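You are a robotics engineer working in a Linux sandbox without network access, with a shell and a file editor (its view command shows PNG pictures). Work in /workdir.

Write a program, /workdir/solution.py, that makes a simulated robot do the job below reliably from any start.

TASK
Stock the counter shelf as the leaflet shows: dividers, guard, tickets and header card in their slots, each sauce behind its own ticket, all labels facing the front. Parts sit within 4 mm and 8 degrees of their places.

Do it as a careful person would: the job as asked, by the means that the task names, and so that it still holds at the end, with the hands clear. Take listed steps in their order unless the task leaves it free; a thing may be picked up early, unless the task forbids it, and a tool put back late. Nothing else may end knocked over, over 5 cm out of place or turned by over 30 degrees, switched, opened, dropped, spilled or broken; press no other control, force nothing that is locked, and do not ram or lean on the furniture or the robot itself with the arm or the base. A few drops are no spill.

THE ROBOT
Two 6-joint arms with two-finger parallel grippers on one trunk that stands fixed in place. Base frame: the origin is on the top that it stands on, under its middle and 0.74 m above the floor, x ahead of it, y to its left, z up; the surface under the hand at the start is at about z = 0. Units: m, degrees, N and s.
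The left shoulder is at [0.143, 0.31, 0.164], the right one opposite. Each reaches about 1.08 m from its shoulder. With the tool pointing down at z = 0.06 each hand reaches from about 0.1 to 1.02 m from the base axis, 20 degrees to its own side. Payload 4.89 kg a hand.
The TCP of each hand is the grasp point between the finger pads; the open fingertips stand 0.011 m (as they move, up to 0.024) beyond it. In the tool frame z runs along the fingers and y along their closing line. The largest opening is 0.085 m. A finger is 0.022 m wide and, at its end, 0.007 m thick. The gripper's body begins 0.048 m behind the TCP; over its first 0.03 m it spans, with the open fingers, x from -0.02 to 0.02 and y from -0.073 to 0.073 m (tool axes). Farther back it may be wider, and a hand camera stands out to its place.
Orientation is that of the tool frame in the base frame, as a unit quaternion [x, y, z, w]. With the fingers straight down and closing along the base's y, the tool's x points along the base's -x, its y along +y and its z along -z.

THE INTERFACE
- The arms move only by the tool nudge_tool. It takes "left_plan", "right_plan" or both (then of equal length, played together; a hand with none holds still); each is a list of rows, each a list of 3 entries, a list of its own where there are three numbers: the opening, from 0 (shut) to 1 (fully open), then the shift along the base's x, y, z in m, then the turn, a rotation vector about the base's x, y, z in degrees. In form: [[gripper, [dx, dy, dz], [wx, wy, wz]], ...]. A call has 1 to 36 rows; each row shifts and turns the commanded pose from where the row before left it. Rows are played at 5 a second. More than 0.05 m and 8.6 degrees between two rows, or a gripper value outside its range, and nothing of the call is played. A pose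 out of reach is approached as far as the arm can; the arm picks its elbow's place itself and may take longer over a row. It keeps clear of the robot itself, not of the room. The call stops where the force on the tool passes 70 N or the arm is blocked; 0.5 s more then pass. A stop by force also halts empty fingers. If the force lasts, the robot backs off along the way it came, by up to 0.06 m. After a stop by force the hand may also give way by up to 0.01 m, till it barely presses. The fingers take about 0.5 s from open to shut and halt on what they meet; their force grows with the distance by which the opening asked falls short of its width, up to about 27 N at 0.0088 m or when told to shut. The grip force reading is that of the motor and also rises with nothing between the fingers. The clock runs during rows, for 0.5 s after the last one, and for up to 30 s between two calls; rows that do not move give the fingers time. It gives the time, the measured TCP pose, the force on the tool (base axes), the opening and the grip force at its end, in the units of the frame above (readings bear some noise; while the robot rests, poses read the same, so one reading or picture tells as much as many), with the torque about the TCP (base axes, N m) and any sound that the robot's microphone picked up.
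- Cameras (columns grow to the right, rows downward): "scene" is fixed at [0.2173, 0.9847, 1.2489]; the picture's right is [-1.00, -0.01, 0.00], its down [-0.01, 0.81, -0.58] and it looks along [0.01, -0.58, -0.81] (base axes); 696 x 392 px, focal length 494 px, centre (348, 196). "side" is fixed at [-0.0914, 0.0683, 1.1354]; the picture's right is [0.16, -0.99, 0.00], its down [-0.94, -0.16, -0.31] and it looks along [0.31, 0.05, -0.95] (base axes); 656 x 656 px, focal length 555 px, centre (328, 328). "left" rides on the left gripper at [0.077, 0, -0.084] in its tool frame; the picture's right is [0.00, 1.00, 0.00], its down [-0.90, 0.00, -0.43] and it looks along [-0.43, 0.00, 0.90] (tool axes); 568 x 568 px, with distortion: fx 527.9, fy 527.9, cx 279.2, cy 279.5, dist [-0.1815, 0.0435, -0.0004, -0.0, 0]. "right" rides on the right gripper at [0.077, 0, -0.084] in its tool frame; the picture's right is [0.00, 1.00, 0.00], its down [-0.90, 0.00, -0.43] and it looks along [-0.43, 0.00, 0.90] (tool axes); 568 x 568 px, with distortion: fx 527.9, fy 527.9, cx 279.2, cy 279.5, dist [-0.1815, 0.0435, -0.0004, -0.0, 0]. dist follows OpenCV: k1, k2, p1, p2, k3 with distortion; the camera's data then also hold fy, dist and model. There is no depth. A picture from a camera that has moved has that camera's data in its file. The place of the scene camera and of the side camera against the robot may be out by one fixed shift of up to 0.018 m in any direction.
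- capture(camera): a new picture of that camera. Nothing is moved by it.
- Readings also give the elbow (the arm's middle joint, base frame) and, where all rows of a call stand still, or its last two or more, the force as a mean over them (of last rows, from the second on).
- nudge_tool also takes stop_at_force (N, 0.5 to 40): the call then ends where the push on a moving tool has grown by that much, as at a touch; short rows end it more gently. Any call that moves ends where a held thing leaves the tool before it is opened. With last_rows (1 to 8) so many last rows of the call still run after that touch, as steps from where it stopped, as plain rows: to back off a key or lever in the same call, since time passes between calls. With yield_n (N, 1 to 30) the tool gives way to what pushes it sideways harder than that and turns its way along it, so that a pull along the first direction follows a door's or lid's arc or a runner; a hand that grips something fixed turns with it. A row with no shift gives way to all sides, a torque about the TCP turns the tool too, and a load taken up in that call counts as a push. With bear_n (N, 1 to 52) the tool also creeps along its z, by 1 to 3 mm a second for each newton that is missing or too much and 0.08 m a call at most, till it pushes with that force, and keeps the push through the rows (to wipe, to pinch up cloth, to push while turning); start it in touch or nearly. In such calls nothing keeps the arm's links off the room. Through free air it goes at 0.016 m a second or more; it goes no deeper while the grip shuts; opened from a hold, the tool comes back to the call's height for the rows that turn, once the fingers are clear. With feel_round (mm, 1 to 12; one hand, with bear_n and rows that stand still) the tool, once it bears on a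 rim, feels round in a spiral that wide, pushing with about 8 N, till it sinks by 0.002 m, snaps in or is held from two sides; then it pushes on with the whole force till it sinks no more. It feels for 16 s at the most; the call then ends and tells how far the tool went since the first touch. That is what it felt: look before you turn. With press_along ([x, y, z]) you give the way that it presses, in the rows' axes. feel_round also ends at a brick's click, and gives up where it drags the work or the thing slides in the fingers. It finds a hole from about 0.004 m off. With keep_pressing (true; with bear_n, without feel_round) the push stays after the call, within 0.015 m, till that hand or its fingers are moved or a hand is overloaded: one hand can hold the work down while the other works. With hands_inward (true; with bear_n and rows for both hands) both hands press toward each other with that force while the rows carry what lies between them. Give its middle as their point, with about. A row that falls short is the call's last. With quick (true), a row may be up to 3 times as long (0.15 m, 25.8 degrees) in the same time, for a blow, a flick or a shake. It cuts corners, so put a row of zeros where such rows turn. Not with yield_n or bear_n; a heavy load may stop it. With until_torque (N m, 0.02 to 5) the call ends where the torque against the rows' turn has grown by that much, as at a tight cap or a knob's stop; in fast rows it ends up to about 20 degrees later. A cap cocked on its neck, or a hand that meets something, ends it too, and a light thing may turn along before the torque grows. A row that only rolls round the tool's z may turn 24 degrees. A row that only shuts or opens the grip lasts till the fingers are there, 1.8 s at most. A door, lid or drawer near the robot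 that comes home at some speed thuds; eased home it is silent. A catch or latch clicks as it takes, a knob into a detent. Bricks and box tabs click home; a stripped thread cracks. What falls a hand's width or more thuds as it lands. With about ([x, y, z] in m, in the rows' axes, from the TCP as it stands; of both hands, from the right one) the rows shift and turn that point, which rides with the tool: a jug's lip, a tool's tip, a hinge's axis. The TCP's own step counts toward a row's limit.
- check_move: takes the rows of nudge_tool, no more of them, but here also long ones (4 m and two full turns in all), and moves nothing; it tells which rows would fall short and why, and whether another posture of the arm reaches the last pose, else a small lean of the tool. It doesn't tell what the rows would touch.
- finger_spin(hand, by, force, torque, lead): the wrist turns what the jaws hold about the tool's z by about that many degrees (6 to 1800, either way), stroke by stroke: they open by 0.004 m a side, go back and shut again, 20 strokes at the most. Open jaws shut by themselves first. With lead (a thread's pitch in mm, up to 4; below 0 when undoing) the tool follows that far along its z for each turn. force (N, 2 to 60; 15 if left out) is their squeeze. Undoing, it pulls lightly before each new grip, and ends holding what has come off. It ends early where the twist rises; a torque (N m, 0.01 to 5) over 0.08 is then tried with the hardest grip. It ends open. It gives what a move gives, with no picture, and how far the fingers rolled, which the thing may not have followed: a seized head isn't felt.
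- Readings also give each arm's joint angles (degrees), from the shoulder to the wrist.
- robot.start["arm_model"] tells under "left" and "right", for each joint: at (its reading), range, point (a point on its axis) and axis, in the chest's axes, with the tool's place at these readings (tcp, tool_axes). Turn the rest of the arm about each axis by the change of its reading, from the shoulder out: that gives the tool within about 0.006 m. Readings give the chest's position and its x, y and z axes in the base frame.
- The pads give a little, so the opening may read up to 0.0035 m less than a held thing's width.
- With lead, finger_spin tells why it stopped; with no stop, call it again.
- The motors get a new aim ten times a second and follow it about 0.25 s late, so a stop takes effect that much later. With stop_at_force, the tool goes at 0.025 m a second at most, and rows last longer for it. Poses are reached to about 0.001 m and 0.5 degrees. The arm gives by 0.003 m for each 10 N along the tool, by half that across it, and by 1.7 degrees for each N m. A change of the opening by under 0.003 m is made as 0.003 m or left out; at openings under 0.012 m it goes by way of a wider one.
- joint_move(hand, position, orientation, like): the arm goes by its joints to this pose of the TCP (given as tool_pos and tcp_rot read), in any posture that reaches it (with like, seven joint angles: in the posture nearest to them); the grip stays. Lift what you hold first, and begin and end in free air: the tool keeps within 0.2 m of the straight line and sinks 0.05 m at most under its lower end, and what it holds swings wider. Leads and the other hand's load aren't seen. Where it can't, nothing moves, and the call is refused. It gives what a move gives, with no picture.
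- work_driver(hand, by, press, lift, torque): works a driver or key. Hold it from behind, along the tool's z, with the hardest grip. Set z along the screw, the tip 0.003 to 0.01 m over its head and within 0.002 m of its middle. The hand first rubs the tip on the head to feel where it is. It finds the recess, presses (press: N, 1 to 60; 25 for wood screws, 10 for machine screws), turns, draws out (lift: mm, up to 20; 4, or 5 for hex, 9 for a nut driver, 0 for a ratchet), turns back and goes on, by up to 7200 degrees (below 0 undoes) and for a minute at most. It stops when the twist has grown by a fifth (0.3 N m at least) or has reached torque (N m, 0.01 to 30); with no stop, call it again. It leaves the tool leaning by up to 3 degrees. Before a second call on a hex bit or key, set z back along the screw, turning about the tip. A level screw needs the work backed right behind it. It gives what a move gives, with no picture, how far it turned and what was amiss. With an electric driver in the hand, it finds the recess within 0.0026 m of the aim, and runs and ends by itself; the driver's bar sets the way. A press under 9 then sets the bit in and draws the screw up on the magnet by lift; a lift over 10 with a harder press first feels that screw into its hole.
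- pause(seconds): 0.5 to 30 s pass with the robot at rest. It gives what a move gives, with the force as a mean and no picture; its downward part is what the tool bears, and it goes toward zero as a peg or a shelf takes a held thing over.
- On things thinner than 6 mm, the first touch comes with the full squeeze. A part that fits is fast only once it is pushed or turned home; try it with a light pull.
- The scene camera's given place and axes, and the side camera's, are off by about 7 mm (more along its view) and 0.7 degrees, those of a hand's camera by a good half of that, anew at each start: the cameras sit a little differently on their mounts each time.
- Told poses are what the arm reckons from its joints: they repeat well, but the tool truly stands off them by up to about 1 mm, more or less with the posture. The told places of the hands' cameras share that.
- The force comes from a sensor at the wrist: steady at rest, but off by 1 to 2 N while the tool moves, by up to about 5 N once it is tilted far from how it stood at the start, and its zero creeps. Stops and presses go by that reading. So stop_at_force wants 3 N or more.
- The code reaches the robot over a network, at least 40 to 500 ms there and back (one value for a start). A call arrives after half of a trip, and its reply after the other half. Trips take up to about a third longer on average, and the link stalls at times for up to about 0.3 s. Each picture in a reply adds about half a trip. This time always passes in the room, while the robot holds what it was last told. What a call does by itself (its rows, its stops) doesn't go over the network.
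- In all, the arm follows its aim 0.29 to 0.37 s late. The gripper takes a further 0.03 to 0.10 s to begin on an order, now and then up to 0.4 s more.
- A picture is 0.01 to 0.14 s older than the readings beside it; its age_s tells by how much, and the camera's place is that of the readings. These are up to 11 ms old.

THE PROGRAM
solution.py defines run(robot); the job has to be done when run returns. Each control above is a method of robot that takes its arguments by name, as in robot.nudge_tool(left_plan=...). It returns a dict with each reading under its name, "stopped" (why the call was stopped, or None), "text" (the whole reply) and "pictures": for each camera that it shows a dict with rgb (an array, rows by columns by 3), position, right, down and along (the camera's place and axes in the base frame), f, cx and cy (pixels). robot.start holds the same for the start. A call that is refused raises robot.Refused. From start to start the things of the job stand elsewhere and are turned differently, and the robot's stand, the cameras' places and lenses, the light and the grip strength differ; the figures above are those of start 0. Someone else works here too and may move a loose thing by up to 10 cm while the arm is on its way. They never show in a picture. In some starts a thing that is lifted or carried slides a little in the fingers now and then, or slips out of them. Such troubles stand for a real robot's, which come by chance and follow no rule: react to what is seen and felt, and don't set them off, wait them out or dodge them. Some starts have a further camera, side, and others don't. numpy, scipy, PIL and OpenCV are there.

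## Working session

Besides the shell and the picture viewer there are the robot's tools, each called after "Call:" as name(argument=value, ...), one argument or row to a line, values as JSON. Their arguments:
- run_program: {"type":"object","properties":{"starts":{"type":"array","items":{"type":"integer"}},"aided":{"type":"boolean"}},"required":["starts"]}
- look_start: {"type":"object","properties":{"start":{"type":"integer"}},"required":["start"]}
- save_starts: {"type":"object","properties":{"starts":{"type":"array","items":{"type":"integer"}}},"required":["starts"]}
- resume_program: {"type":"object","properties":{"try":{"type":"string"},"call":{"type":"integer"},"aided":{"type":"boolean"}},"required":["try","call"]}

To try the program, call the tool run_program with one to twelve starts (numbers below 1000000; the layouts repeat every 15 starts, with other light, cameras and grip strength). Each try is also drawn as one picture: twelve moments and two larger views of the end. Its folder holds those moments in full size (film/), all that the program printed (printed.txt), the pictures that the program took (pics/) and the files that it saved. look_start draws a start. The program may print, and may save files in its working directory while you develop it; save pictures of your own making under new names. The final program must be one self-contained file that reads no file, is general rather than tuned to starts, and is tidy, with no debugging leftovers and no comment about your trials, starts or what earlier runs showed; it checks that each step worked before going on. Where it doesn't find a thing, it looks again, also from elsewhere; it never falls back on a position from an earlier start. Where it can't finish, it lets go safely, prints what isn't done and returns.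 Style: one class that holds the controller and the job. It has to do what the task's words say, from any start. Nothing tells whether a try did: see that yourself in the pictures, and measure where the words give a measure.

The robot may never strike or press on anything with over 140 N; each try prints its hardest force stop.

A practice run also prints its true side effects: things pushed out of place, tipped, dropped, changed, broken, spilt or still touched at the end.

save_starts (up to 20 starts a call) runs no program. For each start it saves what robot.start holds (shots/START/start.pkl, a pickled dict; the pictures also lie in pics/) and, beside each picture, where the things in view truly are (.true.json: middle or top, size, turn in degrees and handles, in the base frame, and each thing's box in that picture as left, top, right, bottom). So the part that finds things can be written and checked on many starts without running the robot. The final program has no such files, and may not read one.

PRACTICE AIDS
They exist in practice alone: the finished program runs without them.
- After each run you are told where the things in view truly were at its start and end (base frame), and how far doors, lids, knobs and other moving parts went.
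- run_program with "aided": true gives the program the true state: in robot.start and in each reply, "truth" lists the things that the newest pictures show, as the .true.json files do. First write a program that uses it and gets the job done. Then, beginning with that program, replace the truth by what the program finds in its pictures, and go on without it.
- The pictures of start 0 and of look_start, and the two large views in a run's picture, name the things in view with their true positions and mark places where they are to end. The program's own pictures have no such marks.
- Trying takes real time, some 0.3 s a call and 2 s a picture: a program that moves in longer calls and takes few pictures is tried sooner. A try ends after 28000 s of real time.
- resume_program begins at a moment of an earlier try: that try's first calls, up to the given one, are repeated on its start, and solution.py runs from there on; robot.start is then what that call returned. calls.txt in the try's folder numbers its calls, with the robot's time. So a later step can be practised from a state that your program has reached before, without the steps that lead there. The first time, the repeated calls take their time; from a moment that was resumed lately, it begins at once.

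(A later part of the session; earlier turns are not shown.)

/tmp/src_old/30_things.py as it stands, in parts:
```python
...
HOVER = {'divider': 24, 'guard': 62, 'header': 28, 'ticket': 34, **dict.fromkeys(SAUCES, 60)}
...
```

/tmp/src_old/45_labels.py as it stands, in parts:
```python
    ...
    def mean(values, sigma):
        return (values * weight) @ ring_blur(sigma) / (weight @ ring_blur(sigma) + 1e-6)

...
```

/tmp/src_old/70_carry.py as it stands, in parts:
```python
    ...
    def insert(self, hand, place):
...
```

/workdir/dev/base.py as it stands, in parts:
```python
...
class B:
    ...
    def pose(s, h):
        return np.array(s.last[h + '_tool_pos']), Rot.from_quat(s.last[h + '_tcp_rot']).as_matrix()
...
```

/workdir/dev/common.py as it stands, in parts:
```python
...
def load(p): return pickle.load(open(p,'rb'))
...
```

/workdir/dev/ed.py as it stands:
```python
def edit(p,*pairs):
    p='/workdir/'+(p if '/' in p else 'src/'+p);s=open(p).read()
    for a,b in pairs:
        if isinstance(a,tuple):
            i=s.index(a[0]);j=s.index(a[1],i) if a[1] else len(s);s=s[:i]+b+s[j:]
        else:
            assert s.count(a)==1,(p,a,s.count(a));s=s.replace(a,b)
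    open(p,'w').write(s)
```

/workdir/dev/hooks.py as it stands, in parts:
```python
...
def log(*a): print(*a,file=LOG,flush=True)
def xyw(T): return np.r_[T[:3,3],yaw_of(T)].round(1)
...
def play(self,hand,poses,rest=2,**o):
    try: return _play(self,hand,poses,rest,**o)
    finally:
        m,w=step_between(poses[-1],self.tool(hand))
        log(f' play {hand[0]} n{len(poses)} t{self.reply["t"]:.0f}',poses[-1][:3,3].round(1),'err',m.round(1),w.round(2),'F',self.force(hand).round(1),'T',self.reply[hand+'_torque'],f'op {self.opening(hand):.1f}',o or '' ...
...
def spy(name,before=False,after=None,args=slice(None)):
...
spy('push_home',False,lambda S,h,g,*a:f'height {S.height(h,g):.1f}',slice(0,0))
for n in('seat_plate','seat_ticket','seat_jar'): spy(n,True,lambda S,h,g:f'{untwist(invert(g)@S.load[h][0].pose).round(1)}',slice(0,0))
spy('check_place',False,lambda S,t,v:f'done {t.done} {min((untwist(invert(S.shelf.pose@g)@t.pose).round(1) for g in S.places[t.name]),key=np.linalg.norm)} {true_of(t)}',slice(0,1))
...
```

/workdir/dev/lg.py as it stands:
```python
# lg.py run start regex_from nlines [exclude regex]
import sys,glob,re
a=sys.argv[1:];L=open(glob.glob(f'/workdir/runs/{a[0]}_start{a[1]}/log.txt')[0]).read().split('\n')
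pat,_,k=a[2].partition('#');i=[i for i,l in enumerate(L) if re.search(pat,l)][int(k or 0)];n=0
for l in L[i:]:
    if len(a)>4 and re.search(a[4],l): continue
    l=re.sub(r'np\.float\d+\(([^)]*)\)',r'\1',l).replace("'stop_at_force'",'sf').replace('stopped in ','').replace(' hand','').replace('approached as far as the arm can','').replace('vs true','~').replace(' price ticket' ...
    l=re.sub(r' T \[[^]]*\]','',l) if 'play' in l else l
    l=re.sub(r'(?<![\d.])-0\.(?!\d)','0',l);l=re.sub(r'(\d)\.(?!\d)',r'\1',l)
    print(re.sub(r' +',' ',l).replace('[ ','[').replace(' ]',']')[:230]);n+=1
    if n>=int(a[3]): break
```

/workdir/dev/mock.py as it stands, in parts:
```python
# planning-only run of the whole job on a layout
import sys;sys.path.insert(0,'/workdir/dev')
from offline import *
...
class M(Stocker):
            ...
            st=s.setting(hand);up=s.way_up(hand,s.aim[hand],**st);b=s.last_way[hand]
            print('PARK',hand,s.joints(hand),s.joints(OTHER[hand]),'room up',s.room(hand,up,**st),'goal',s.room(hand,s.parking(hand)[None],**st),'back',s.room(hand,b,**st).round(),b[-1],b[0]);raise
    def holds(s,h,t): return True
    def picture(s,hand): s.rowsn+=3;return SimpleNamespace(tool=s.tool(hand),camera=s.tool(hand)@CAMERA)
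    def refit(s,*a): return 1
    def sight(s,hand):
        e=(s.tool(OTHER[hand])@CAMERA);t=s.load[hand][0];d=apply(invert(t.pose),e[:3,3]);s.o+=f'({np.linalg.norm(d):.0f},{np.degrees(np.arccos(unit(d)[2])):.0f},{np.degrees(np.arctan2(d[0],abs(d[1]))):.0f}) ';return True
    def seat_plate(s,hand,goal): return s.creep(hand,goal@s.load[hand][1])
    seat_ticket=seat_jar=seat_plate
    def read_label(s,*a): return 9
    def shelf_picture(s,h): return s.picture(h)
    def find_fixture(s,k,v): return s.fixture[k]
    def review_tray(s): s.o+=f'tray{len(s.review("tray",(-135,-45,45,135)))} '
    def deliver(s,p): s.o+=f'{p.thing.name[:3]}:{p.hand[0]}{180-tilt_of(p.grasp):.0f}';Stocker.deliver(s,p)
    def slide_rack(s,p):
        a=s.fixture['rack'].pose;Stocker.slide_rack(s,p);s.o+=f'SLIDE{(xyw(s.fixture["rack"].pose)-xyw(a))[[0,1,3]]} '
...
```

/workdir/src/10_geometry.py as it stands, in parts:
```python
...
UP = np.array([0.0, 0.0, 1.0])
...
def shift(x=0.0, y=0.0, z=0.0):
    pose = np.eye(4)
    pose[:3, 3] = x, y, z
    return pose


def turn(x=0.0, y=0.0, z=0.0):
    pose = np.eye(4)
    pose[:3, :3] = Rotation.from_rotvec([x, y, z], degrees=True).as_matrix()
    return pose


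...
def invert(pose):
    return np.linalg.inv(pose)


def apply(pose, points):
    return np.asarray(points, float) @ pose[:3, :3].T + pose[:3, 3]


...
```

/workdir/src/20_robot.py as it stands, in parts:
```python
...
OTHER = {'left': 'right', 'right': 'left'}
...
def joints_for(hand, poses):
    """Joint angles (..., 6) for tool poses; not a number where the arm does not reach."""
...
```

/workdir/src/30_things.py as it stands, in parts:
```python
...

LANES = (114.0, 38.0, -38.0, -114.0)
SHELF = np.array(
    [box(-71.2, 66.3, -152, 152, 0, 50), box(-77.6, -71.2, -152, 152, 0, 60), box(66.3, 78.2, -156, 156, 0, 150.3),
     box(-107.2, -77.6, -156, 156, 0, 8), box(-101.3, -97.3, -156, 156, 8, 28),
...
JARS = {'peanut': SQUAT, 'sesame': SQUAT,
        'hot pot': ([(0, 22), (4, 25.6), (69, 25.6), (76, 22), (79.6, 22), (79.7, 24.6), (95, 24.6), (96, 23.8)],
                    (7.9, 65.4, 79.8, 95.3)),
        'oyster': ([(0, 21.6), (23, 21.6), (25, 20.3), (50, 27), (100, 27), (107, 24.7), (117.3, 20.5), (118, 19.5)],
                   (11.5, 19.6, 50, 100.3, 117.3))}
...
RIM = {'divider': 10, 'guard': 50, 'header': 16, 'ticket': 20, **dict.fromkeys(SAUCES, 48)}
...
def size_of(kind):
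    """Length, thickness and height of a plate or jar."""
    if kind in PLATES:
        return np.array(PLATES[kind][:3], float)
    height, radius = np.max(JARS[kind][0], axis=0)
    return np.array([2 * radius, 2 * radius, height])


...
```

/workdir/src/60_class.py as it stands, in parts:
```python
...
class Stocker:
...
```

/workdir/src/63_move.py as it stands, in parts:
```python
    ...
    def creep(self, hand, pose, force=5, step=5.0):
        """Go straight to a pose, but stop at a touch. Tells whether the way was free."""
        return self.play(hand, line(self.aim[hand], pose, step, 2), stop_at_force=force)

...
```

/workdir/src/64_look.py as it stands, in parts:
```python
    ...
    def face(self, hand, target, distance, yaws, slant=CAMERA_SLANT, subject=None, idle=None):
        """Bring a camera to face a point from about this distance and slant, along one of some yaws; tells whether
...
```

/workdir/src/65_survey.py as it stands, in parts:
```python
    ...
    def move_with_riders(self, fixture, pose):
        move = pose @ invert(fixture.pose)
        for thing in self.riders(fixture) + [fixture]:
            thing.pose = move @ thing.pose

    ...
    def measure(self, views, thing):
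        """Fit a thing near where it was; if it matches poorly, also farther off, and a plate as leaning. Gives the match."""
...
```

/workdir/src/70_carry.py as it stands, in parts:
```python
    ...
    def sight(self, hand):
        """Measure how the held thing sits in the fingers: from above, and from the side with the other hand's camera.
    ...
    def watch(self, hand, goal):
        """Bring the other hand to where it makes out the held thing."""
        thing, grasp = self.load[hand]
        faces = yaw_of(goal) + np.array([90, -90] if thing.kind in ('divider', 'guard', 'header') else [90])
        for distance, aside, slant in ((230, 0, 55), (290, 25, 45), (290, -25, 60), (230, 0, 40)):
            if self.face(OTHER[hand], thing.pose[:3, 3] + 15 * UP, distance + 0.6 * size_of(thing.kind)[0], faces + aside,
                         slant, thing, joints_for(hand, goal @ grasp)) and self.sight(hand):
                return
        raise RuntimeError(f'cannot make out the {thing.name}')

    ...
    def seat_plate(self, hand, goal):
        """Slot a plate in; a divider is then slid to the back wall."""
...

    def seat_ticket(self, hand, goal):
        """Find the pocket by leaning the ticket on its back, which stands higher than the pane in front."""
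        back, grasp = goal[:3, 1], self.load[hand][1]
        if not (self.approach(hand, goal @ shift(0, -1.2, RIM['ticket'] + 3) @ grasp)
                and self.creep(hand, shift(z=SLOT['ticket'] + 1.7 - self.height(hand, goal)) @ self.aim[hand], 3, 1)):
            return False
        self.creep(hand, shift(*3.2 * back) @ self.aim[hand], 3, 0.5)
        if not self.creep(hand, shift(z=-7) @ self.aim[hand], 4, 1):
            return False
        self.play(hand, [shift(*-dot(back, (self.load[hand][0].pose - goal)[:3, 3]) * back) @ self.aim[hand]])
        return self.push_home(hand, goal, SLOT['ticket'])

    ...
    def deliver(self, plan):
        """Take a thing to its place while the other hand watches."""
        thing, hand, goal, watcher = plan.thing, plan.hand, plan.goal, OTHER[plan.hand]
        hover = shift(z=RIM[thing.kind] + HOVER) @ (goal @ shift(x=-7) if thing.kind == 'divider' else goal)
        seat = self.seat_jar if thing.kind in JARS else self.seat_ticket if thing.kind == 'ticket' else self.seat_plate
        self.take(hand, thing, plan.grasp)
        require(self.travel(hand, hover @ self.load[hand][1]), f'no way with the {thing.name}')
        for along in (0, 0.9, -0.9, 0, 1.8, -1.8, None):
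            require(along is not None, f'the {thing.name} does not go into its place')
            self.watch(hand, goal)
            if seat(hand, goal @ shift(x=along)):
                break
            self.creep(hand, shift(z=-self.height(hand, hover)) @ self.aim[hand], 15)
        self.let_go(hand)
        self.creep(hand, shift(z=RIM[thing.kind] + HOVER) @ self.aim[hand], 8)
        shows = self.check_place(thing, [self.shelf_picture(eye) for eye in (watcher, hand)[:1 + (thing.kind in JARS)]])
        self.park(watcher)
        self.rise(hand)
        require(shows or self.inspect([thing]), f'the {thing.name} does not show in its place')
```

View /tmp/m.png

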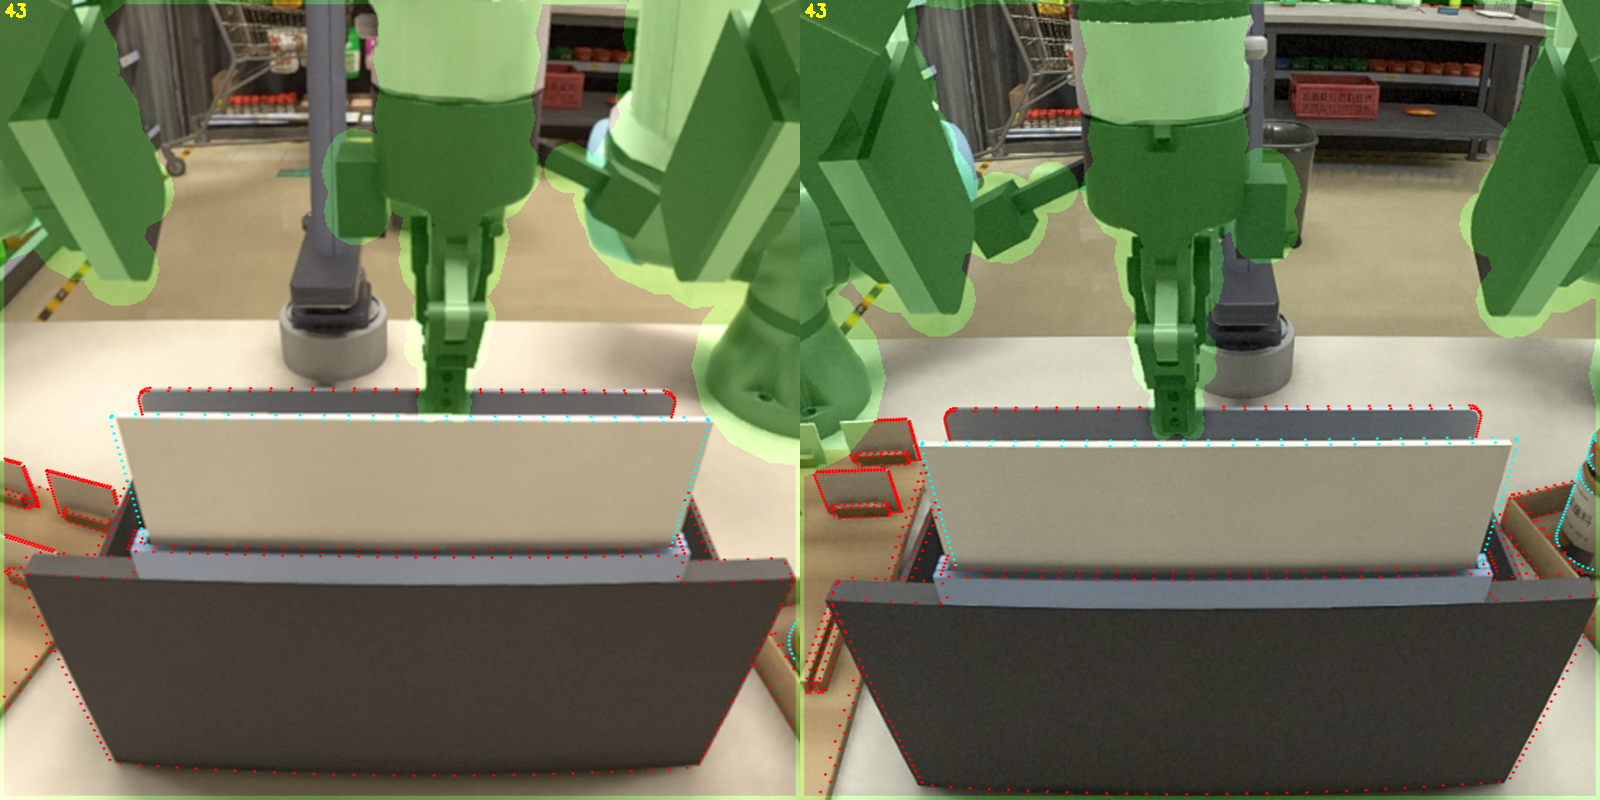

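```bash
cd /workdir/dev && cat > /tmp/e.py <<'EOF'
import sys;sys.path.insert(0,'/workdir/dev')
from ed import edit
edit('70_carry.py',
("""        for distance, aside, slant in ((230, 0, 55), (290, 25, 45), (290, -25, 60), (230, 0, 40)):
            if self.face(OTHER[hand], thing.pose[:3, 3] + 15 * UP, distance + 0.6 * size_of(thing.kind)[0], faces + aside,
                         slant, thing, joints_for(hand, goal @ grasp)) and self.sight(hand):
""","""        distance = 230 + 0.6 * size_of(thing.kind)[0]
        # The guard shows past the header card only from high up.
        slant = 38 if thing.kind == 'guard' else 55
        for farther, aside, lower in ((0, 0, 0), (60, 25, -10), (60, -25, 5), (0, 0, -15)):
            if self.face(OTHER[hand], thing.pose[:3, 3] + 15 * UP, distance + farther, faces + aside, slant + lower,
                         thing, joints_for(hand, goal @ grasp)) and self.sight(hand):
"""),
("""    def seat_ticket(self, hand, goal):""",
'''    def seat_guard(self, hand, goal):
        """The guard barely fits between the side walls: dip one end, feel for the wall, and slot it in by that measure."""
        guard, grasp = self.load[hand]
        dipped = goal @ shift(-4, 0, RIM['guard'] - 1) @ turn(y=4) @ grasp
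        above = shift(z=HOVER + 2) @ dipped
        if not (self.creep(hand, above) and self.creep(hand, dipped, 3, 2)):
            return False
        free = self.creep(hand, shift(*10 * goal[:3, 0]) @ dipped, 3, 0.5)
        gap = SHELF_INSIDE - apply(invert(goal) @ guard.pose, [size_of('guard')[0] / 2, 0, 11])[0]
        self.play(hand, [dipped, dipped, above])
        if free or abs(gap) > 3.5:
            return False
        self.load[hand] = guard, shift(x=-gap) @ grasp
        return self.seat_plate(hand, goal)

    def seat_ticket(self, hand, goal):'''),
("""        seat = self.seat_jar if thing.kind in JARS else self.seat_ticket if thing.kind == 'ticket' else self.seat_plate
""","""        seat = {'divider': self.seat_plate, 'header': self.seat_plate, 'guard': self.seat_guard,
                'ticket': self.seat_ticket}.get(thing.kind, self.seat_jar)
"""))
edit('30_things.py',("LANES = (114.0, 38.0, -38.0, -114.0)\n","LANES = (114.0, 38.0, -38.0, -114.0)\nSHELF_INSIDE = 152.0\n"))
EOF
python3 /tmp/e.py && sed -i "s/for n in('seat_plate','seat_ticket','seat_jar')/for n in('seat_plate','seat_guard','seat_ticket','seat_jar')/" hooks.py && sed -i 's/seat_ticket=seat_jar=seat_plate/seat_guard=seat_ticket=seat_jar=seat_plate/' mock.py && cat build.py && (python3 mock.py 0 1 2 3 4 5 6 7 > /tmp/m1.txt & python3 mock.py 8 9 10 11 12 13 14 > /tmp/m2.txt; wait; cat /tmp/m1.txt /tmp/m2.txt | grep -oE '^[0-9]+:|gua:[^ ]*|!!.*' | paste -sd' ')
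```

```text
import sys,glob
parts=[open(f).read() for f in sorted(glob.glob('/workdir/src/*.py'))]
out=parts[0]
for p in parts[1:]: out+=('\n' if p.startswith('    ') else '\n\n')+p
for f in sys.argv[1:]: out+='\n\n'+open(f).read()
open('/workdir/solution.py','w').write(out)
compile(out,'solution.py','exec')
0: gua:l0(423,37,-0) 1: gua:r0(423,37,0) 2: gua:l0(423,37,-0) 3: gua:r0(423,37,-0) 4: gua:r0(423,37,-0) 5: gua:r0(423,37,-0) 6: gua:r0(423,37,0) 7: gua:r0(423,37,0) 8: gua:r0(423,37,-0) 9: gua:r0(423,37,0) 10: gua:r0(423,37,0) 11: gua:r0(423,37,0) 12: gua:r0(423,37,0) 13: gua:r0(423,37,0) 14: gua:l0(423,37,-0)
```

```bash
cd /workdir && cat > dev/hooks_fail.py <<'EOF'
_watch=Stocker.watch;SEEN=set()
def watch(self,hand,goal):
    _watch(self,hand,goal);k=self.load[hand][0].kind
    if k not in SEEN and k not in('sesame','hot pot'):
        SEEN.add(k);raise RuntimeError('made-up trouble with '+k)
Stocker.watch=watch
spy('put_back',False,lambda *a:'')
EOF
cat > dev/hooks_moved.py <<'EOF'
_deliver=Stocker.deliver;CNT={};RNG=np.random.default_rng()
def moved_belief(self,t):
    a=RNG.uniform(0,360);return shift(*apply(turn(z=a),[RNG.uniform(40,100),0,0]))@t.pose
_next=Stocker.next_plan
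def next_plan(self,things):
    k=things[0].kind if things else None;CNT[k]=CNT.get(k,0)+1
    if CNT[k]==2 and k in('divider','hot pot'):
        f=self.fixture['rack' if k=='divider' else 'tray'];p=moved_belief(self,f);log('MOVED',f.kind,xyw(f.pose),xyw(p));self.move_with_riders(f,p)
    if CNT[k]==1 and k=='peanut':
        t=things[0];p=moved_belief(self,t);log('MOVED',t.kind,xyw(t.pose),xyw(p));t.pose=p
    return _next(self,things)
Stocker.next_plan=next_plan
EOF
python3 dev/build.py dev/hooks.py dev/hooks_fail.py
```

```text
(no output)
```

Call:
run_program(
  starts=[17,16,22,25],
  aided=true,
)

```text
start 17: the program ran to its end; ended at 1101 s after 446 calls; force stops 0; side effects: none; picture: runs/023_start17/film.png
truly, at the start (base frame, m): shelf divider middle [0.252, -0.125, 0.032], turned -1.0 degrees; shelf divider middle [0.251, -0.173, 0.032], turned -1.0 degrees; shelf divider middle [0.25, -0.221, 0.032], turned -1.0 degrees; front guard middle [0.204, -0.319, 0.022], turned -1.0 degrees; header card middle [0.204, -0.274, 0.046], turned -1.0 degrees; peanut butter price ticket middle [0.07, -0.212, 0.028], turned -91.0 degrees; sesame paste price ticket middle [0.132, -0.213, 0.028], turned -91.0 degrees; hot pot dip price ticket middle [0.072, -0.134, 0.028], turned -91.0 degrees; oyster sauce price ticket middle [0.134, -0.135, 0.028], turned -91.0 degrees; small sesame paste jar middle [0.312, 0.565, 0.044], turned -66.0 degrees; small peanut butter jar middle [0.278, 0.495, 0.044], turned -151.0 degrees; small hot pot dip jar middle [0.244, 0.425, 0.052], turned -41.0 degrees; small peanut butter jar middle [0.382, 0.531, 0.044], turned 164.0 degrees; small sesame paste jar middle [0.348, 0.461, 0.044], turned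 -136.0 degrees; small hot pot dip jar middle [0.314, 0.391, 0.052], turned -101.0 degrees; small oyster sauce bottle middle [0.418, 0.427, 0.063], turned -171.0 degrees
truly, at the end (base frame, m): shelf divider middle [0.289, 0.044, 0.074], turned 0.0 degrees; shelf divider middle [0.289, 0.12, 0.074], turned 0.0 degrees; shelf divider middle [0.289, 0.196, 0.074], turned 0.0 degrees; front guard middle [0.22, 0.12, 0.064], turned -90.0 degrees; header card middle [0.361, 0.121, 0.188], turned -90.0 degrees; peanut butter price ticket middle [0.093, -0.212, 0.015], turned -91.0 degrees; sesame paste price ticket middle [0.132, -0.213, 0.028], turned -91.0 degrees; hot pot dip price ticket middle [0.071, -0.133, 0.028], turned -91.0 degrees; oyster sauce price ticket middle [0.133, -0.134, 0.028], turned -91.0 degrees; small sesame paste jar middle [0.312, 0.565, 0.044], turned -66.0 degrees; small peanut butter jar middle [0.278, 0.495, 0.044], turned -151.0 degrees; small hot pot dip jar middle [0.244, 0.425, 0.052], turned -41.0 degrees; small peanut butter jar middle [0.382, 0.531, 0.044], turned 164.0 degrees; small sesame paste jar middle [0.348, 0.461, 0.044], turned -136.0 degrees; small hot pot dip jar middle [0.314, 0.391, 0.052], turned -101.0 degrees; small oyster sauce bottle middle [0.418, 0.427, 0.063], turned -171.0 degrees
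Trouble: made-up trouble with divider.
Trouble: made-up trouble with header.
Trouble: made-up trouble with guard.
Trouble: the guard has slipped out of the fingers.
Trouble: made-up trouble with ticket.
Trouble: cannot find the peanut ticket.
Not done: peanut ticket, peanut, sesame ticket, sesame, hot pot ticket, hot pot, oyster ticket, oyster.

start 16: the program ran to its end; ended at 2392 s after 989 calls; force stops 0; side effects: none; picture: runs/023_start16/film.png
truly, at the start (base frame, m): shelf divider middle [0.343, -0.236, 0.032], turned 17.0 degrees; shelf divider middle [0.357, -0.282, 0.032], turned 17.0 degrees; shelf divider middle [0.372, -0.328, 0.032], turned 17.0 degrees; front guard middle [0.359, -0.436, 0.022], turned 17.0 degrees; header card middle [0.345, -0.393, 0.046], turned 17.0 degrees; peanut butter price ticket middle [0.198, -0.376, 0.028], turned -73.0 degrees; sesame paste price ticket middle [0.257, -0.358, 0.028], turned -73.0 degrees; hot pot dip price ticket middle [0.175, -0.302, 0.028], turned -73.0 degrees; oyster sauce price ticket middle [0.234, -0.283, 0.028], turned -73.0 degrees; small sesame paste jar middle [0.304, 0.421, 0.044], turned -20.0 degrees; small peanut butter jar middle [0.331, 0.348, 0.044], turned -105.0 degrees; small hot pot dip jar middle [0.358, 0.274, 0.052], turned 5.0 degrees; small peanut butter jar middle [0.378, 0.448, 0.044], turned -150.0 degrees; small sesame paste jar middle [0.404, 0.374, 0.044], turned -90.0 degrees; small hot pot dip jar middle [0.431, 0.301, 0.052], turned -55.0 degrees; small oyster sauce bottle middle [0.478, 0.401, 0.063], turned -125.0 degrees
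truly, at the end (base frame, m): shelf divider middle [0.339, -0.056, 0.074], turned 0.0 degrees; shelf divider middle [0.339, 0.02, 0.074], turned 0.0 degrees; shelf divider middle [0.339, 0.095, 0.074], turned 0.0 degrees; front guard middle [0.27, 0.02, 0.064], turned -90.0 degrees; header card middle [0.411, 0.019, 0.188], turned -90.0 degrees; peanut butter price ticket middle [0.236, 0.134, 0.028], turned -90.0 degrees; sesame paste price ticket middle [0.236, 0.058, 0.028], turned -90.0 degrees; hot pot dip price ticket middle [0.236, -0.018, 0.028], turned -90.0 degrees; oyster sauce price ticket middle [0.236, -0.094, 0.028], turned -91.0 degrees; small sesame paste jar middle [0.309, 0.058, 0.09], turned -91.0 degrees; small peanut butter jar middle [0.367, 0.134, 0.09], turned -91.0 degrees; small hot pot dip jar middle [0.367, -0.018, 0.098], turned -91.0 degrees; small peanut butter jar middle [0.309, 0.134, 0.09], turned -93.0 degrees; small sesame paste jar middle [0.368, 0.058, 0.09], turned -91.0 degrees; small hot pot dip jar middle [0.31, -0.017, 0.098], turned -90.0 degrees; small oyster sauce bottle middle [0.368, -0.095, 0.109], turned -89.0 degrees
Trouble: made-up trouble with divider.
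Trouble: made-up trouble with header.
Trouble: made-up trouble with guard.
Trouble: made-up trouble with ticket.
Trouble: made-up trouble with oyster.
Trouble: made-up trouble with peanut.
The shelf is stocked.

start 22: the program ran to its end; ended at 2519 s after 1028 calls; force stops 0; side effects: none; picture: runs/023_start22/film.png
truly, at the start (base frame, m): shelf divider middle [0.416, -0.378, 0.032], turned -14.0 degrees; shelf divider middle [0.404, -0.425, 0.032], turned -14.0 degrees; shelf divider middle [0.392, -0.471, 0.032], turned -14.0 degrees; front guard middle [0.324, -0.556, 0.022], turned -14.0 degrees; header card middle [0.335, -0.512, 0.046], turned -14.0 degrees; peanut butter price ticket middle [0.219, -0.421, 0.028], turned -104.0 degrees; sesame paste price ticket middle [0.279, -0.436, 0.028], turned -104.0 degrees; hot pot dip price ticket middle [0.239, -0.345, 0.028], turned -104.0 degrees; oyster sauce price ticket middle [0.299, -0.36, 0.028], turned -104.0 degrees; small sesame paste jar middle [0.169, 0.293, 0.044], turned -36.0 degrees; small peanut butter jar middle [0.175, 0.215, 0.044], turned -121.0 degrees; small hot pot dip jar middle [0.181, 0.137, 0.052], turned -11.0 degrees; small peanut butter jar middle [0.247, 0.299, 0.044], turned -166.0 degrees; small sesame paste jar middle [0.253, 0.221, 0.044], turned -106.0 degrees; small hot pot dip jar middle [0.259, 0.143, 0.052], turned -71.0 degrees; small oyster sauce bottle middle [0.331, 0.227, 0.063], turned -141.0 degrees
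truly, at the end (base frame, m): shelf divider middle [0.339, -0.206, 0.074], turned 0.0 degrees; shelf divider middle [0.339, -0.13, 0.074], turned 0.0 degrees; shelf divider middle [0.339, -0.054, 0.074], turned 0.0 degrees; front guard middle [0.27, -0.13, 0.064], turned -90.0 degrees; header card middle [0.409, -0.13, 0.188], turned -90.0 degrees; peanut butter price ticket middle [0.237, -0.015, 0.028], turned -90.0 degrees; sesame paste price ticket middle [0.237, -0.092, 0.028], turned -90.0 degrees; hot pot dip price ticket middle [0.237, -0.168, 0.028], turned -90.0 degrees; oyster sauce price ticket middle [0.237, -0.244, 0.028], turned -90.0 degrees; small sesame paste jar middle [0.368, -0.093, 0.09], turned -92.0 degrees; small peanut butter jar middle [0.309, -0.017, 0.09], turned -92.0 degrees; small hot pot dip jar middle [0.368, -0.166, 0.098], turned -87.0 degrees; small peanut butter jar middle [0.368, -0.016, 0.09], turned -91.0 degrees; small sesame paste jar middle [0.308, -0.093, 0.09], turned -92.0 degrees; small hot pot dip jar middle [0.308, -0.168, 0.098], turned -90.0 degrees; small oyster sauce bottle middle [0.368, -0.244, 0.109], turned -91.0 degrees
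Trouble: made-up trouble with divider.
Trouble: made-up trouble with header.
Trouble: made-up trouble with guard.
Trouble: made-up trouble with ticket.
Trouble: made-up trouble with oyster.
Trouble: made-up trouble with peanut.
The shelf is stocked.

start 25: the program ran to its end; ended at 2498 s after 1058 calls; force stops 0; side effects: none; picture: runs/023_start25/film.png
truly, at the start (base frame, m): shelf divider middle [0.393, -0.374, 0.032], turned -13.0 degrees; shelf divider middle [0.382, -0.42, 0.032], turned -13.0 degrees; shelf divider middle [0.372, -0.467, 0.032], turned -13.0 degrees; front guard middle [0.306, -0.554, 0.022], turned -13.0 degrees; header card middle [0.316, -0.51, 0.046], turned -13.0 degrees; sesame paste price ticket middle [0.258, -0.436, 0.028], turned -103.0 degrees; hot pot dip price ticket middle [0.214, -0.346, 0.028], turned -103.0 degrees; oyster sauce price ticket middle [0.275, -0.36, 0.028], turned -103.0 degrees; small sesame paste jar middle [0.145, 0.254, 0.044], turned -37.0 degrees; small peanut butter jar middle [0.148, 0.176, 0.044], turned -122.0 degrees; small hot pot dip jar middle [0.152, 0.098, 0.052], turned -12.0 degrees; small peanut butter jar middle [0.222, 0.258, 0.044], turned -167.0 degrees; small sesame paste jar middle [0.226, 0.18, 0.044], turned -107.0 degrees; small hot pot dip jar middle [0.23, 0.102, 0.052], turned -72.0 degrees; small oyster sauce bottle middle [0.304, 0.183, 0.063], turned -142.0 degrees; small oyster sauce bottle middle [0.307, 0.105, 0.063], turned -47.0 degrees
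truly, at the end (base frame, m): shelf divider middle [0.339, -0.206, 0.074], turned 0.0 degrees; shelf divider middle [0.339, -0.13, 0.074], turned 0.0 degrees; shelf divider middle [0.339, -0.054, 0.074], turned 0.0 degrees; front guard middle [0.27, -0.13, 0.064], turned -90.0 degrees; header card middle [0.411, -0.13, 0.188], turned -90.0 degrees; peanut butter price ticket middle [0.237, -0.016, 0.028], turned -90.0 degrees; sesame paste price ticket middle [0.236, -0.092, 0.028], turned -90.0 degrees; hot pot dip price ticket middle [0.237, -0.168, 0.028], turned -90.0 degrees; oyster sauce price ticket middle [0.236, -0.244, 0.028], turned -90.0 degrees; small sesame paste jar middle [0.31, -0.092, 0.09], turned -91.0 degrees; small peanut butter jar middle [0.368, -0.017, 0.09], turned -89.0 degrees; small hot pot dip jar middle [0.367, -0.169, 0.098], turned -92.0 degrees; small peanut butter jar middle [0.309, -0.017, 0.09], turned -92.0 degrees; small sesame paste jar middle [0.367, -0.092, 0.09], turned -88.0 degrees; small hot pot dip jar middle [0.309, -0.168, 0.098], turned -90.0 degrees; small oyster sauce bottle middle [0.367, -0.243, 0.109], turned -90.0 degrees
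Trouble: made-up trouble with divider.
Trouble: made-up trouble with header.
Trouble: made-up trouble with guard.
Trouble: made-up trouble with ticket.
Trouble: made-up trouble with oyster.
Trouble: made-up trouble with peanut.
The shelf is stocked.
```

```bash
cd /workdir && python3 dev/lg.py 023 17 '> seat_guard' 26; echo; python3 dev/lg.py 023 17 '> deliver peanut ticket' 50 'refit|pic'; for s in 16 22 25; do python3 dev/lg.py 023 $s '> seat_guard' 8 | cut -c1-170; done
```

```text
> seat_guard left [220.5 121.2 50.1 -90] t 939.8 call 383
 play l n3 t943 [219.7 97.2 153.1] err [0 -0.7 0.5] [-0.16 0.04 -0.07] F [0.6 0 -0.5] op 2.7 {sf: 5} 
 play l n9 t946 [219.7 97.2 137.1] err [0.2 -0.7 0.8] [-0.16 0.04 -0.07] F [0.4 -0.3 -0.1] op 2.7 {sf: 3} 
 play l n20 t949 [219.7 87.2 137.1] err [-0.3 5.6 0.4] [-0.16 0.06 -0.23] F [1.1 0.8 -0.5] op 2.7 {sf: 3} row 12 (left): touch 
 play l n3 t951 [219.7 97.2 153.1] err [0.2 -0.3 -0.2] [0.24 0.06 0.42] F [1 0 -1.1] op 2.7 
> seat_plate left [220.5 121.2 50.1 -90] t 951.1 call 387
 play l n3 t953 [219.7 96 152] err [0.7 -0.2 0.5] [0.09 -0.16 0.32] F [0.3 -0.1 -0.3] op 2.7 {sf: 4} 
 play l n1 t954 [219 96.2 149] err [0.7 -0.5 0.2] [0.19 0.21 0.11] F [0.4 -0.3 0] op 2.7 {sf: 4} 
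 play l n1 t956 [218.9 96.6 147] err [0.4 -0.9 -0.1] [0.28 0.08 -0.06] F [0.5 -0.3 0] op 2.7 {sf: 4} 
 play l n1 t958 [219.3 96.9 145] err [0.3 0 -0.2] [0.37 -0.07 0.26] F [0.6 -0.2 0] op 2.7 {sf: 4} 
 play l n1 t959 [219.4 96 143] err [-0.1 -0.2 -0.4] [0.06 -0.12 0.1] F [0.5 -0.4 0.2] op 2.7 {sf: 4} 
 play l n40 t967 [219.4 96 84.5] err [0.5 0 5.8] [0.3 -0.04 0.1] F [0.6 -0.1 0.4] op 2.7 {sf: 3} row 36 (left): touch 
< push_home = True height 0.3
< seat_plate = True [0.1 0.3 0.3 0 -0.1 -0.2]
< seat_guard = True [0.1 0.3 0.3 0 -0.1 -0.2]
 play l n1 t969 [219.9 96 90.3] err [0 0 0] [0 0 0] F [0.4 0.1 0.1] op 14.0 
 play l n13 t973 [219.9 96 154.3] err [-0.2 -0.2 -0.7] [0 0 0] F [0.2 -0.3 -0.7] op 14.0 {sf: 8} 
pic 70 right t 973.2 call 396
< refit [v70] shelf = 0.88 [289.2 121.5 -0.9 0] 
< refit [v70] guard = 0.94 [220.5 121.2 50.4 -90] ~ [0.5 1.2 -0.1] yaw -0.0 tilt 0/0.2
< check_place guard = True done True [0 0 0.3 0 0.1 0] ~ [0.5 1.2 -0.1] yaw -0.0 tilt 0/0.2
 play r n27 t981 [-99 -290 687.8] err [-1.7 -2.3 -1.8] [-0.26 0.22 -0.34] F [-0.5 -0.3 -1.2] op 85.3 
 play l n3 t983 [219.9 96 166.3] err [-0.2 0 -0.5] [0 0 0] F [0 -0.1 -0.5] op 14.0 {sf: 12} 
 play l n23 t989 [-99 290 687.8] err [-0.1 -0.5 -0.7] [0.01 0.16 0.02] F [0.1 -0.8 -0.5] op 14.0 
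> deliver peanut ticket right tilt 9 at [-4 0 54] t 989.3 call 402
 play r n1 t992 [-99 -290 687.8] err [-1.7 -2.3 -1.9] [-0.26 0.22 -0.34] F [-0.3 -0.6 -1.4] op 13.5 

> deliver peanut ticket right tilt 9 at [-4 0 54] t 989.3 call 402
 play r n1 t992 [-99 -290 687.8] err [-1.7 -2.3 -1.9] [-0.26 0.22 -0.34] F [-0.3 -0.6 -1.4] op 13.5 
 play r n25 t998 [70.8 -206.4 122.1] err [-1.4 -1.7 -2.2] [-0.41 0.43 -0.64] F [-0.6 -0.4 -1.1] op 14.0 
< measure [v71] peanut ticket = 0.98 [70.7 -209.9 8.5 -90.9] ~ [0.9 1.1 0.5] yaw 0.1 tilt 0/0.4 peanut butter
 play r n4 t1001 [71.2 -206.1 102.2] err [-1.8 -2.1 -1.9] [-0.49 0.4 -0.34] F [-0.1 -0.5 -1] op 14.0 {sf: 8} 
 play r n9 t1004 [71.2 -206.1 62.2] err [-1.6 -1.8 -1.2] [-0.49 0.4 -0.34] F [-0.2 -0.3 -1.5] op 14.0 {sf: 6} 
 play r n1 t1006 [71.2 -206.1 62.2] err [-1.3 -1.7 -1.1] [-0.49 0.24 -0.24] F [1.3 -0.3 -1.2] op 1.6 
 play r n5 t1009 [71.2 -206.1 82.2] err [-1.6 -2.2 -1.9] [-0.49 0.4 -0.34] F [-0.4 -0.4 -1.9] op 1.6 {sf: 15} 
 play r n30 t1016 [186.6 237.3 94.8] err [-1.6 -2 -2] [-0.33 0.14 -0.72] F [-0.8 -0.3 -1.2] op 1.6 
 play l n1 t1018 [-99 290 687.8] err [-0.1 -0.6 -0.7] [0.01 0.16 0.02] F [-0.1 -0.7 -0.5] op 85.3 
 play l n22 t1025 [77.3 232.9 171.4] err [-0.3 -0.6 0] [-0.05 -0.06 -0.23] F [1.2 -0.1 0.2] op 85.3 
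< face left [184.8 232.9 55.18] 263.60 [-0.03] = True 
 finger -1.05
 reads peanut
< sight right = True [185.4 232.8 35.2 -90.7] ~ [0.5 1 0.2] yaw 0.3 tilt 1/0.5 peanut butter grasp [-2.1 -0.7 57.6 -14.6 0 179.4]
!! deliver made-up trouble with ticket
> recover peanut ticket t 1024.6 call 417
> withdraw t 1024.6 call 417
 play l n22 t1032 [-99 290 687.8] err [0.2 -0.2 -0.2] [-0.07 0.09 0.18] F [0.2 -0.8 -0.1] op 85.3 
> put_back right t 1031.7 call 419
 play r n30 t1039 [68.7 -207.8 96.1] err [-1.7 -1.7 -1.9] [-0.25 0.36 -0.55] F [-0.8 -0.8 -1] op 1.6 
 play r n2 t1041 [68.7 -207.8 89.1] err [-1.7 -1.9 -1.3] [-0.33 0.45 -0.55] F [-0.4 -0.4 -0.9] op 1.6 {sf: 4} 
 play r n1 t1042 [70.3 -205.9 86.1] err [-1.7 -1.8 -1.6] [-0.18 0.28 -0.65] F [-0.3 -0.8 -1.4] op 1.6 {sf: 4} 
 play r n1 t1044 [70.4 -206.1 84.1] err [-2.1 -1.5 -1.9] [-0.03 0.1 -0.74] F [-0.3 -0.8 -1.2] op 1.6 {sf: 4} 
 play r n1 t1046 [70.8 -206.3 82.1] err [-1.5 -2.1 -0.4] [-0.53 -0.02 -0.27] F [-0.1 -0.4 1.7] op 1.6 {sf: 4} 
 play r n1 t1047 [70.1 -205.7 80.1] err [-1.1 -1.9 1.1] [-0.63 0.24 -0.16] F [-0.5 -0.3 -0.3] op 1.6 {sf: 4} row 3 (right): touch 
 play r n12 t1048 [69 -207.6 57.6] err [0.1 0 23.6] [0 -0.16 0.01] F [-0.2 -0.6 -0.4] op 1.6 {sf: 4} row 3 (right): touch 
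 play r n1 t1050 [69.1 -207.6 81.2] err [0 0 0] [0 0 0] F [-0.6 -0.5 -1.2] op 14.0 
< put_back right 
 play r n17 t1055 [69.1 -207.6 165.2] err [-0.1 -0.5 -0.8] [0 0.16 -0.01] F [-0.6 0.1 -1.5] op 14.0 {sf: 12} 
 play r n20 t1060 [-99 -290 687.8] err [-0.2 -0.2 -0.7] [-0.06 -0.25 -0.1] F [0 -0.6 -1.3] op 14.0 
> review_rack t 1060.4 call 431
 play r n1 t1063 [-99 -290 687.8] err [-0.2 -0.2 -0.8] [-0.06 -0.25 -0.1] F [-0.5 -0.4 -1.3] op 85.3 
 play r n31 t1071 [207.4 -145.2 245] err [-0.1 0 -0.7] [0.09 0.06 0.11] F [-0.5 -0.3 -1.1] op 85.3 
< face right [205.97 -219.37 34] 330 [-91.09] = True 
 play r n19 t1077 [131.8 -218 245] err [0.1 0 -1.1] [0.03 0.19 -0.06] F [-0.3 -0.8 -1.2] op 85.3 
< face right [205.97 -219.37 34] 330 [-1.09] = True 
 play r n25 t1084 [204.6 -293.5 245] err [-0.5 -0.2 -1.2] [-0.25 0.11 -0.05] F [-0.4 -0.6 -1.3] op 85.3 
< face right [205.97 -219.37 34] 330 [88.91] = True 
 play r n16 t1089 [280.1 -220.8 245] err [-0.7 -0.1 -1.4] [0.09 -0.08 -0.06] F [0 -0.8 -1.5] op 85.3 
< face right [205.97 -219.37 34] 330 [178.91] = True 
< measure [v74,v75,v76,v77] peanut ticket = 0.30 [72 -217.7 8.4 -90.9] ~ [-21.8 -5.7 13.4] yaw 0.1 tilt 107/2.3 peanut butter
< measure [v74,v75,v76,v77] sesame ticket = 0.92 [132.2 -211.5 8.7 -91.1] ~ [0.2 1.5 0.7] yaw -0.1 tilt 0/0.0 sesame paste
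< measure [v74,v75,v76,v77] hot pot ticket = 0.92 [71.3 -132.2 8.4 -91] ~ [0.4 0.8 0.4] yaw -0.0 tilt 0/0.3 hot pot dip
< measure [v74,v75,v76,v77] oyster ticket = 0.90 [133.5 -133.4 8.6 -91] ~ [0.5 0.6 0.6] yaw 0.0 tilt 0/0.0 oyster sauce
< review_rack = [peanut ticket] 
 rack [204.5 -317.5 0 -0.7] 
 peanut ticket [72 -217.7 8.4 -90.9] ~ [-21.8 -5.7 13.4] yaw 0.1 tilt 107/2.3 peanut butter
 sesame ticket [132.2 -211.5 8.7 -91.1] ~ [0.2 1.5 0.7] yaw -0.1 tilt 0/0.0 sesame paste
 hot pot ticket [71.3 -132.2 8.4 -91] ~ [0.4 0.8 0.4] yaw -0.0 tilt 0/0.3 hot pot dip
> seat_guard right [270.4 20.8 49.9 -90.2] t 905.3 call 379
 play r n2 t908 [269.7 41.3 155.4] err [-0.7 0.8 0.9] [0.46 0.19 0] F [0.3 0.4 -0.5] op 2.9 {sf: 5} 
 play r n9 t911 [269.7 41.3 139.4] err [-0.8 0.6 1] [0.46 0.19 0] F [0 0.3 -0.4] op 2.9 {sf: 3} 
 play r n20 t915 [269.7 31.3 139.4] err [-0.6 4.8 0.4] [0.62 0.19 0.08] F [0.4 1.1 -0.4] op 2.9 {sf: 3} row 16 (right): touch 
 play r n3 t916 [269.7 41.3 155.4] err [-0.1 0.2 0] [-0.11 -0.05 0.07] F [0.4 0.4 -0.8] op 2.9 
> seat_plate right [270.4 20.8 49.9 -90.2] t 916.5 call 383
 play r n3 t918 [269.7 39.9 151.2] err [0 0.4 0.3] [-0.48 0.1 0.07] F [0.6 0.3 -0.6] op 2.9 {sf: 4} 
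 play r n1 t920 [269.7 39.5 148.2] err [-0.1 0.1 -0.1] [-0.48 0.03 0.23] F [0.2 0.4 -0.4] op 2.9 {sf: 4} 
> seat_guard right [270.9 -129 49.9 -90.2] t 918.4 call 371
 play r n3 t921 [270.2 -110.5 153.5] err [-0.6 0.2 -0.7] [-0.21 -0.2 -0.07] F [0.1 -0.1 -0.6] op 2.8 {sf: 5} 
 play r n9 t924 [270.2 -110.5 137.5] err [-0.5 0.3 -0.2] [-0.21 -0.2 -0.07] F [0.4 0.5 0.3] op 2.8 {sf: 3} 
 play r n21 t927 [270.2 -120.5 137.5] err [-0.2 6.5 -0.2] [-0.13 -0.12 -0.07] F [0.2 0.7 -0.3] op 2.8 {sf: 3} row 12 (right): touch 
 play r n3 t929 [270.2 -110.5 153.5] err [0.3 -0.2 0.2] [0.19 0.2 -0.06] F [0.5 0.4 -0.7] op 2.8 
> seat_plate right [270.9 -129 49.9 -90.2] t 929.3 call 375
 play r n2 t931 [270.2 -110.8 149.4] err [0.7 -0.3 -0.4] [0.3 0.03 0.02] F [0.1 0.3 -0.5] op 2.8 {sf: 4} 
 play r n1 t932 [269.5 -110.5 146.4] err [-0.2 -0.4 -0.5] [0.04 0.14 0.03] F [0.2 0.8 -0.3] op 2.8 {sf: 4} 
> seat_guard right [268.7 -130.7 49.9 -90] t 903.5 call 376
 play r n2 t906 [269.4 -147.4 150.9] err [-0.4 0.6 -0.3] [-0.2 -0.22 -0.31] F [-0.2 0.4 -0.3] op 2.9 {sf: 5} 
 play r n9 t909 [269.4 -147.4 134.9] err [-0.4 0.5 -0.4] [-0.2 -0.22 -0.31] F [0.4 0.1 0.1] op 2.9 {sf: 3} 
 play r n20 t912 [269.4 -157.4 134.9] err [-0.5 5.6 -0.7] [-0.2 -0.22 -0.31] F [-0.2 1.3 -0.3] op 2.9 {sf: 3} row 13 (right): touch 
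 play r n3 t914 [269.4 -147.4 150.9] err [0 -0.5 0.2] [-0.12 0.18 -0.21] F [-0.4 0.1 -0.9] op 2.9 
> seat_plate right [268.7 -130.7 49.9 -90] t 914.0 call 380
 play r n2 t916 [269.4 -148.7 149.3] err [-0.8 -0.3 0.5] [0.07 0.09 -0.06] F [-0.4 0.2 -0.5] op 2.9 {sf: 4} 
 play r n1 t917 [270.1 -148.5 146.3] err [-0.2 0.1 0.1] [0.14 0.18 -0.12] F [0.1 0.6 0.2] op 2.9 {sf: 4} 
```

```bash
cd /workdir && cat > /tmp/drift.py <<'EOF'
import re,glob,numpy as np,collections
D=collections.defaultdict(list)
for f in glob.glob('runs/02[23]_*/log.txt'):
    last={};stops={'l':0,'r':0}
    for l in open(f):
        m=re.match(r' play (\w) n(\d+) t\d+ \[([^\]]*)\] err \[([^\]]*)\]',l)
        if not m: continue
        h=m[1];e=np.array(m[4].split(),float);o='l' if h=='r' else 'r'
        st='stopped' in l
        if st: stops[o]+=1;stops[h]=0;last.pop(h,None);continue
        if h in last: D[min(stops[h],4)].append(e-last[h])
        last[h]=e;stops[h]=0
for k in sorted(D): a=np.array(D[k]);print(k,len(a),a.mean(0).round(2),a.std(0).round(2))
EOF
python3 /tmp/drift.py; grep -h -m2 'stopped' runs/023_start17/calls.txt | cut -c1-400; python3 - <<'EOF'
import pickle,glob
for f in sorted(glob.glob('/workdir/runs/023_start17/v*.pkl'))[:400]:
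    d=pickle.load(open(f,'rb'))
    if 'commanded' in d['reply']['text']: print(d['reply']['text'][:900]);break
EOF
grep -rh -o "the commanded[^'\"]*" runs/00*/printed.txt runs/01*/*.txt 2>/dev/null | sort | uniq -c | sort -rn | head -3
```

```text
0 5329 [ 0.01 -0.    0.02] [0.36 0.34 0.38]
1 164 [-0.01  0.03 -0.06] [0.29 0.32 0.33]
2 84 [ 0.03 -0.02 -0.01] [0.32 0.33 0.3 ]
3 3 [-0.13  0.27 -0.03] [0.38 0.12 0.19]
4 33 [ 0.13 -0.05 -0.14] [0.29 0.3  0.27]
     37 the commanded pose now lies on the row
      6 the commanded pose is now the measured one 
      5 the commanded pose is now the measured one
```

```bash
cd /workdir && python3 dev/lg.py 023 17 '> deliver guard#2' 60 'refit|pic|play l' | head -14; python3 - <<'EOF'
import re,glob,numpy as np
for f in sorted(glob.glob('/workdir/runs/02[23]_*/log.txt')):
    prev={};out=[]
    L=open(f).read().split('\n')
    for i,l in enumerate(L):
        m=re.match(r' play (\w) n(\d+) t(\d+) \[([^\]]*)\] err \[([^\]]*)\]',l)
        if not m: continue
        e=np.linalg.norm(np.array(m[5].split(),float))
        if 'stopped' in l: prev[m[1]]=0;continue
        if e>2.2 and prev.get(m[1],0)<=1.6: out.append(f'{m[1]}n{m[2]}t{m[3]}:{e:.1f}')
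        prev[m[1]]=e
    print(f.split('/')[-2],out)
EOF
grep -rh "the commanded pose now lies" runs/01*/*.txt runs/00*/printed.txt | head -2 | cut -c1-400;  grep -rh "the commanded pose is now" runs/01*/*.txt runs/00*/printed.txt | head -3 | cut -c1-400
```

```text
> deliver guard left tilt 9 at [24 0 39] t 899.5 call 368
< measure [v67] guard = 0.98 [202.9 -319.1 8.3 -0.8] ~ [-0.1 -1.1 -0.2] yaw 0.2 tilt 0/0.1
 play r n28 t940 [61.2 121.1 388.5] err [-1.1 -1.8 -1.6] [0.39 0.43 -0.39] F [-0.4 -1.6 -0.8] op 85.3 
< face right [220.9 121.03 129.66] 411.20 [-0.03 -180.03] = True 
 finger -0.3
< sight left = True [221.8 122.2 114.8 -90.2] ~ [0.8 1.2 0.3] yaw -0.2 tilt 0/0.1 grasp [25.2 -0.9 39.8 0 9.1 0]
> seat_guard left [220.5 121.2 50.1 -90] t 939.8 call 383
> seat_plate left [220.5 121.2 50.1 -90] t 951.1 call 387
< push_home = True height 0.3
< seat_plate = True [0.1 0.3 0.3 0 -0.1 -0.2]
< seat_guard = True [0.1 0.3 0.3 0 -0.1 -0.2]
< check_place guard = True done True [0 0 0.3 0 0.1 0] ~ [0.5 1.2 -0.1] yaw -0.0 tilt 0/0.2
 play r n27 t981 [-99 -290 687.8] err [-1.7 -2.3 -1.8] [-0.26 0.22 -0.34] F [-0.5 -0.3 -1.2] op 85.3 
> deliver peanut ticket right tilt 9 at [-4 0 54] t 989.3 call 402
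022_start15 []
022_start17 ['ln1t648:3.4']
022_start18 []
022_start19 []
022_start20 []
022_start21 []
022_start23 ['rn1t501:3.2', 'rn1t520:2.8']
022_start24 ['rn20t958:2.3']
022_start26 []
022_start27 []
022_start28 []
022_start29 []
023_start16 ['rn4t1331:2.3', 'ln53t1590:2.3', 'ln1t1692:2.2']
023_start17 []
023_start22 ['ln24t344:2.3']
023_start25 []
STOPPED stopped in row 3 (left hand): the force on the tool changed by as much as was asked; the commanded pose now lies on the row's line, as far along as the tool got
STOPPED stopped in row 3 (left hand): the force on the tool changed by as much as was asked; the commanded pose now lies on the row's line, as far along as the tool got
 play r n1 t180 [341.2 147.3 106.3] err [  0.7  -1.9 -10.4] [0.46 0.11 0.46] F [-0.2  0.2  1.3] T [-0.06, 0.01, 0.03] op 2.8 {'bear_n': 6, 'feel_round': 4, 'press_along': [0, 0, -1]} stopped in row 2 (right hand): it sank and bears again, or is held from two sides; the commanded pose is now the measured one 
 play r n1 t277 [412.4  67.  233.1] err [ -1.6   1.  -16. ] [ 0.08 -0.08  0.41] F [-0.5 -0.1  0.6] T [-0.01, -0.05, 0.01] op 2.8 {'bear_n': 6, 'feel_round': 4, 'press_along': [0, 0, -1]} stopped in row 2 (right hand): it sank and bears again, or is held from two sides; the commanded pose is now the measured one 
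 play r n1 t328 [273.7  88.3 145.3] err [ -0.8  -0.5 -16.9] [ 2.92 -0.65  1.04] F [0.1 0.6 1.8] T [0.01, 0.12, 0.06] op 2.8 {'bear_n': 6, 'feel_round': 4, 'press_along': [0, 0, -1]} stopped in row 2 (right hand): it sank and bears again, or is held from two sides; the commanded pose is now the measured one 
```

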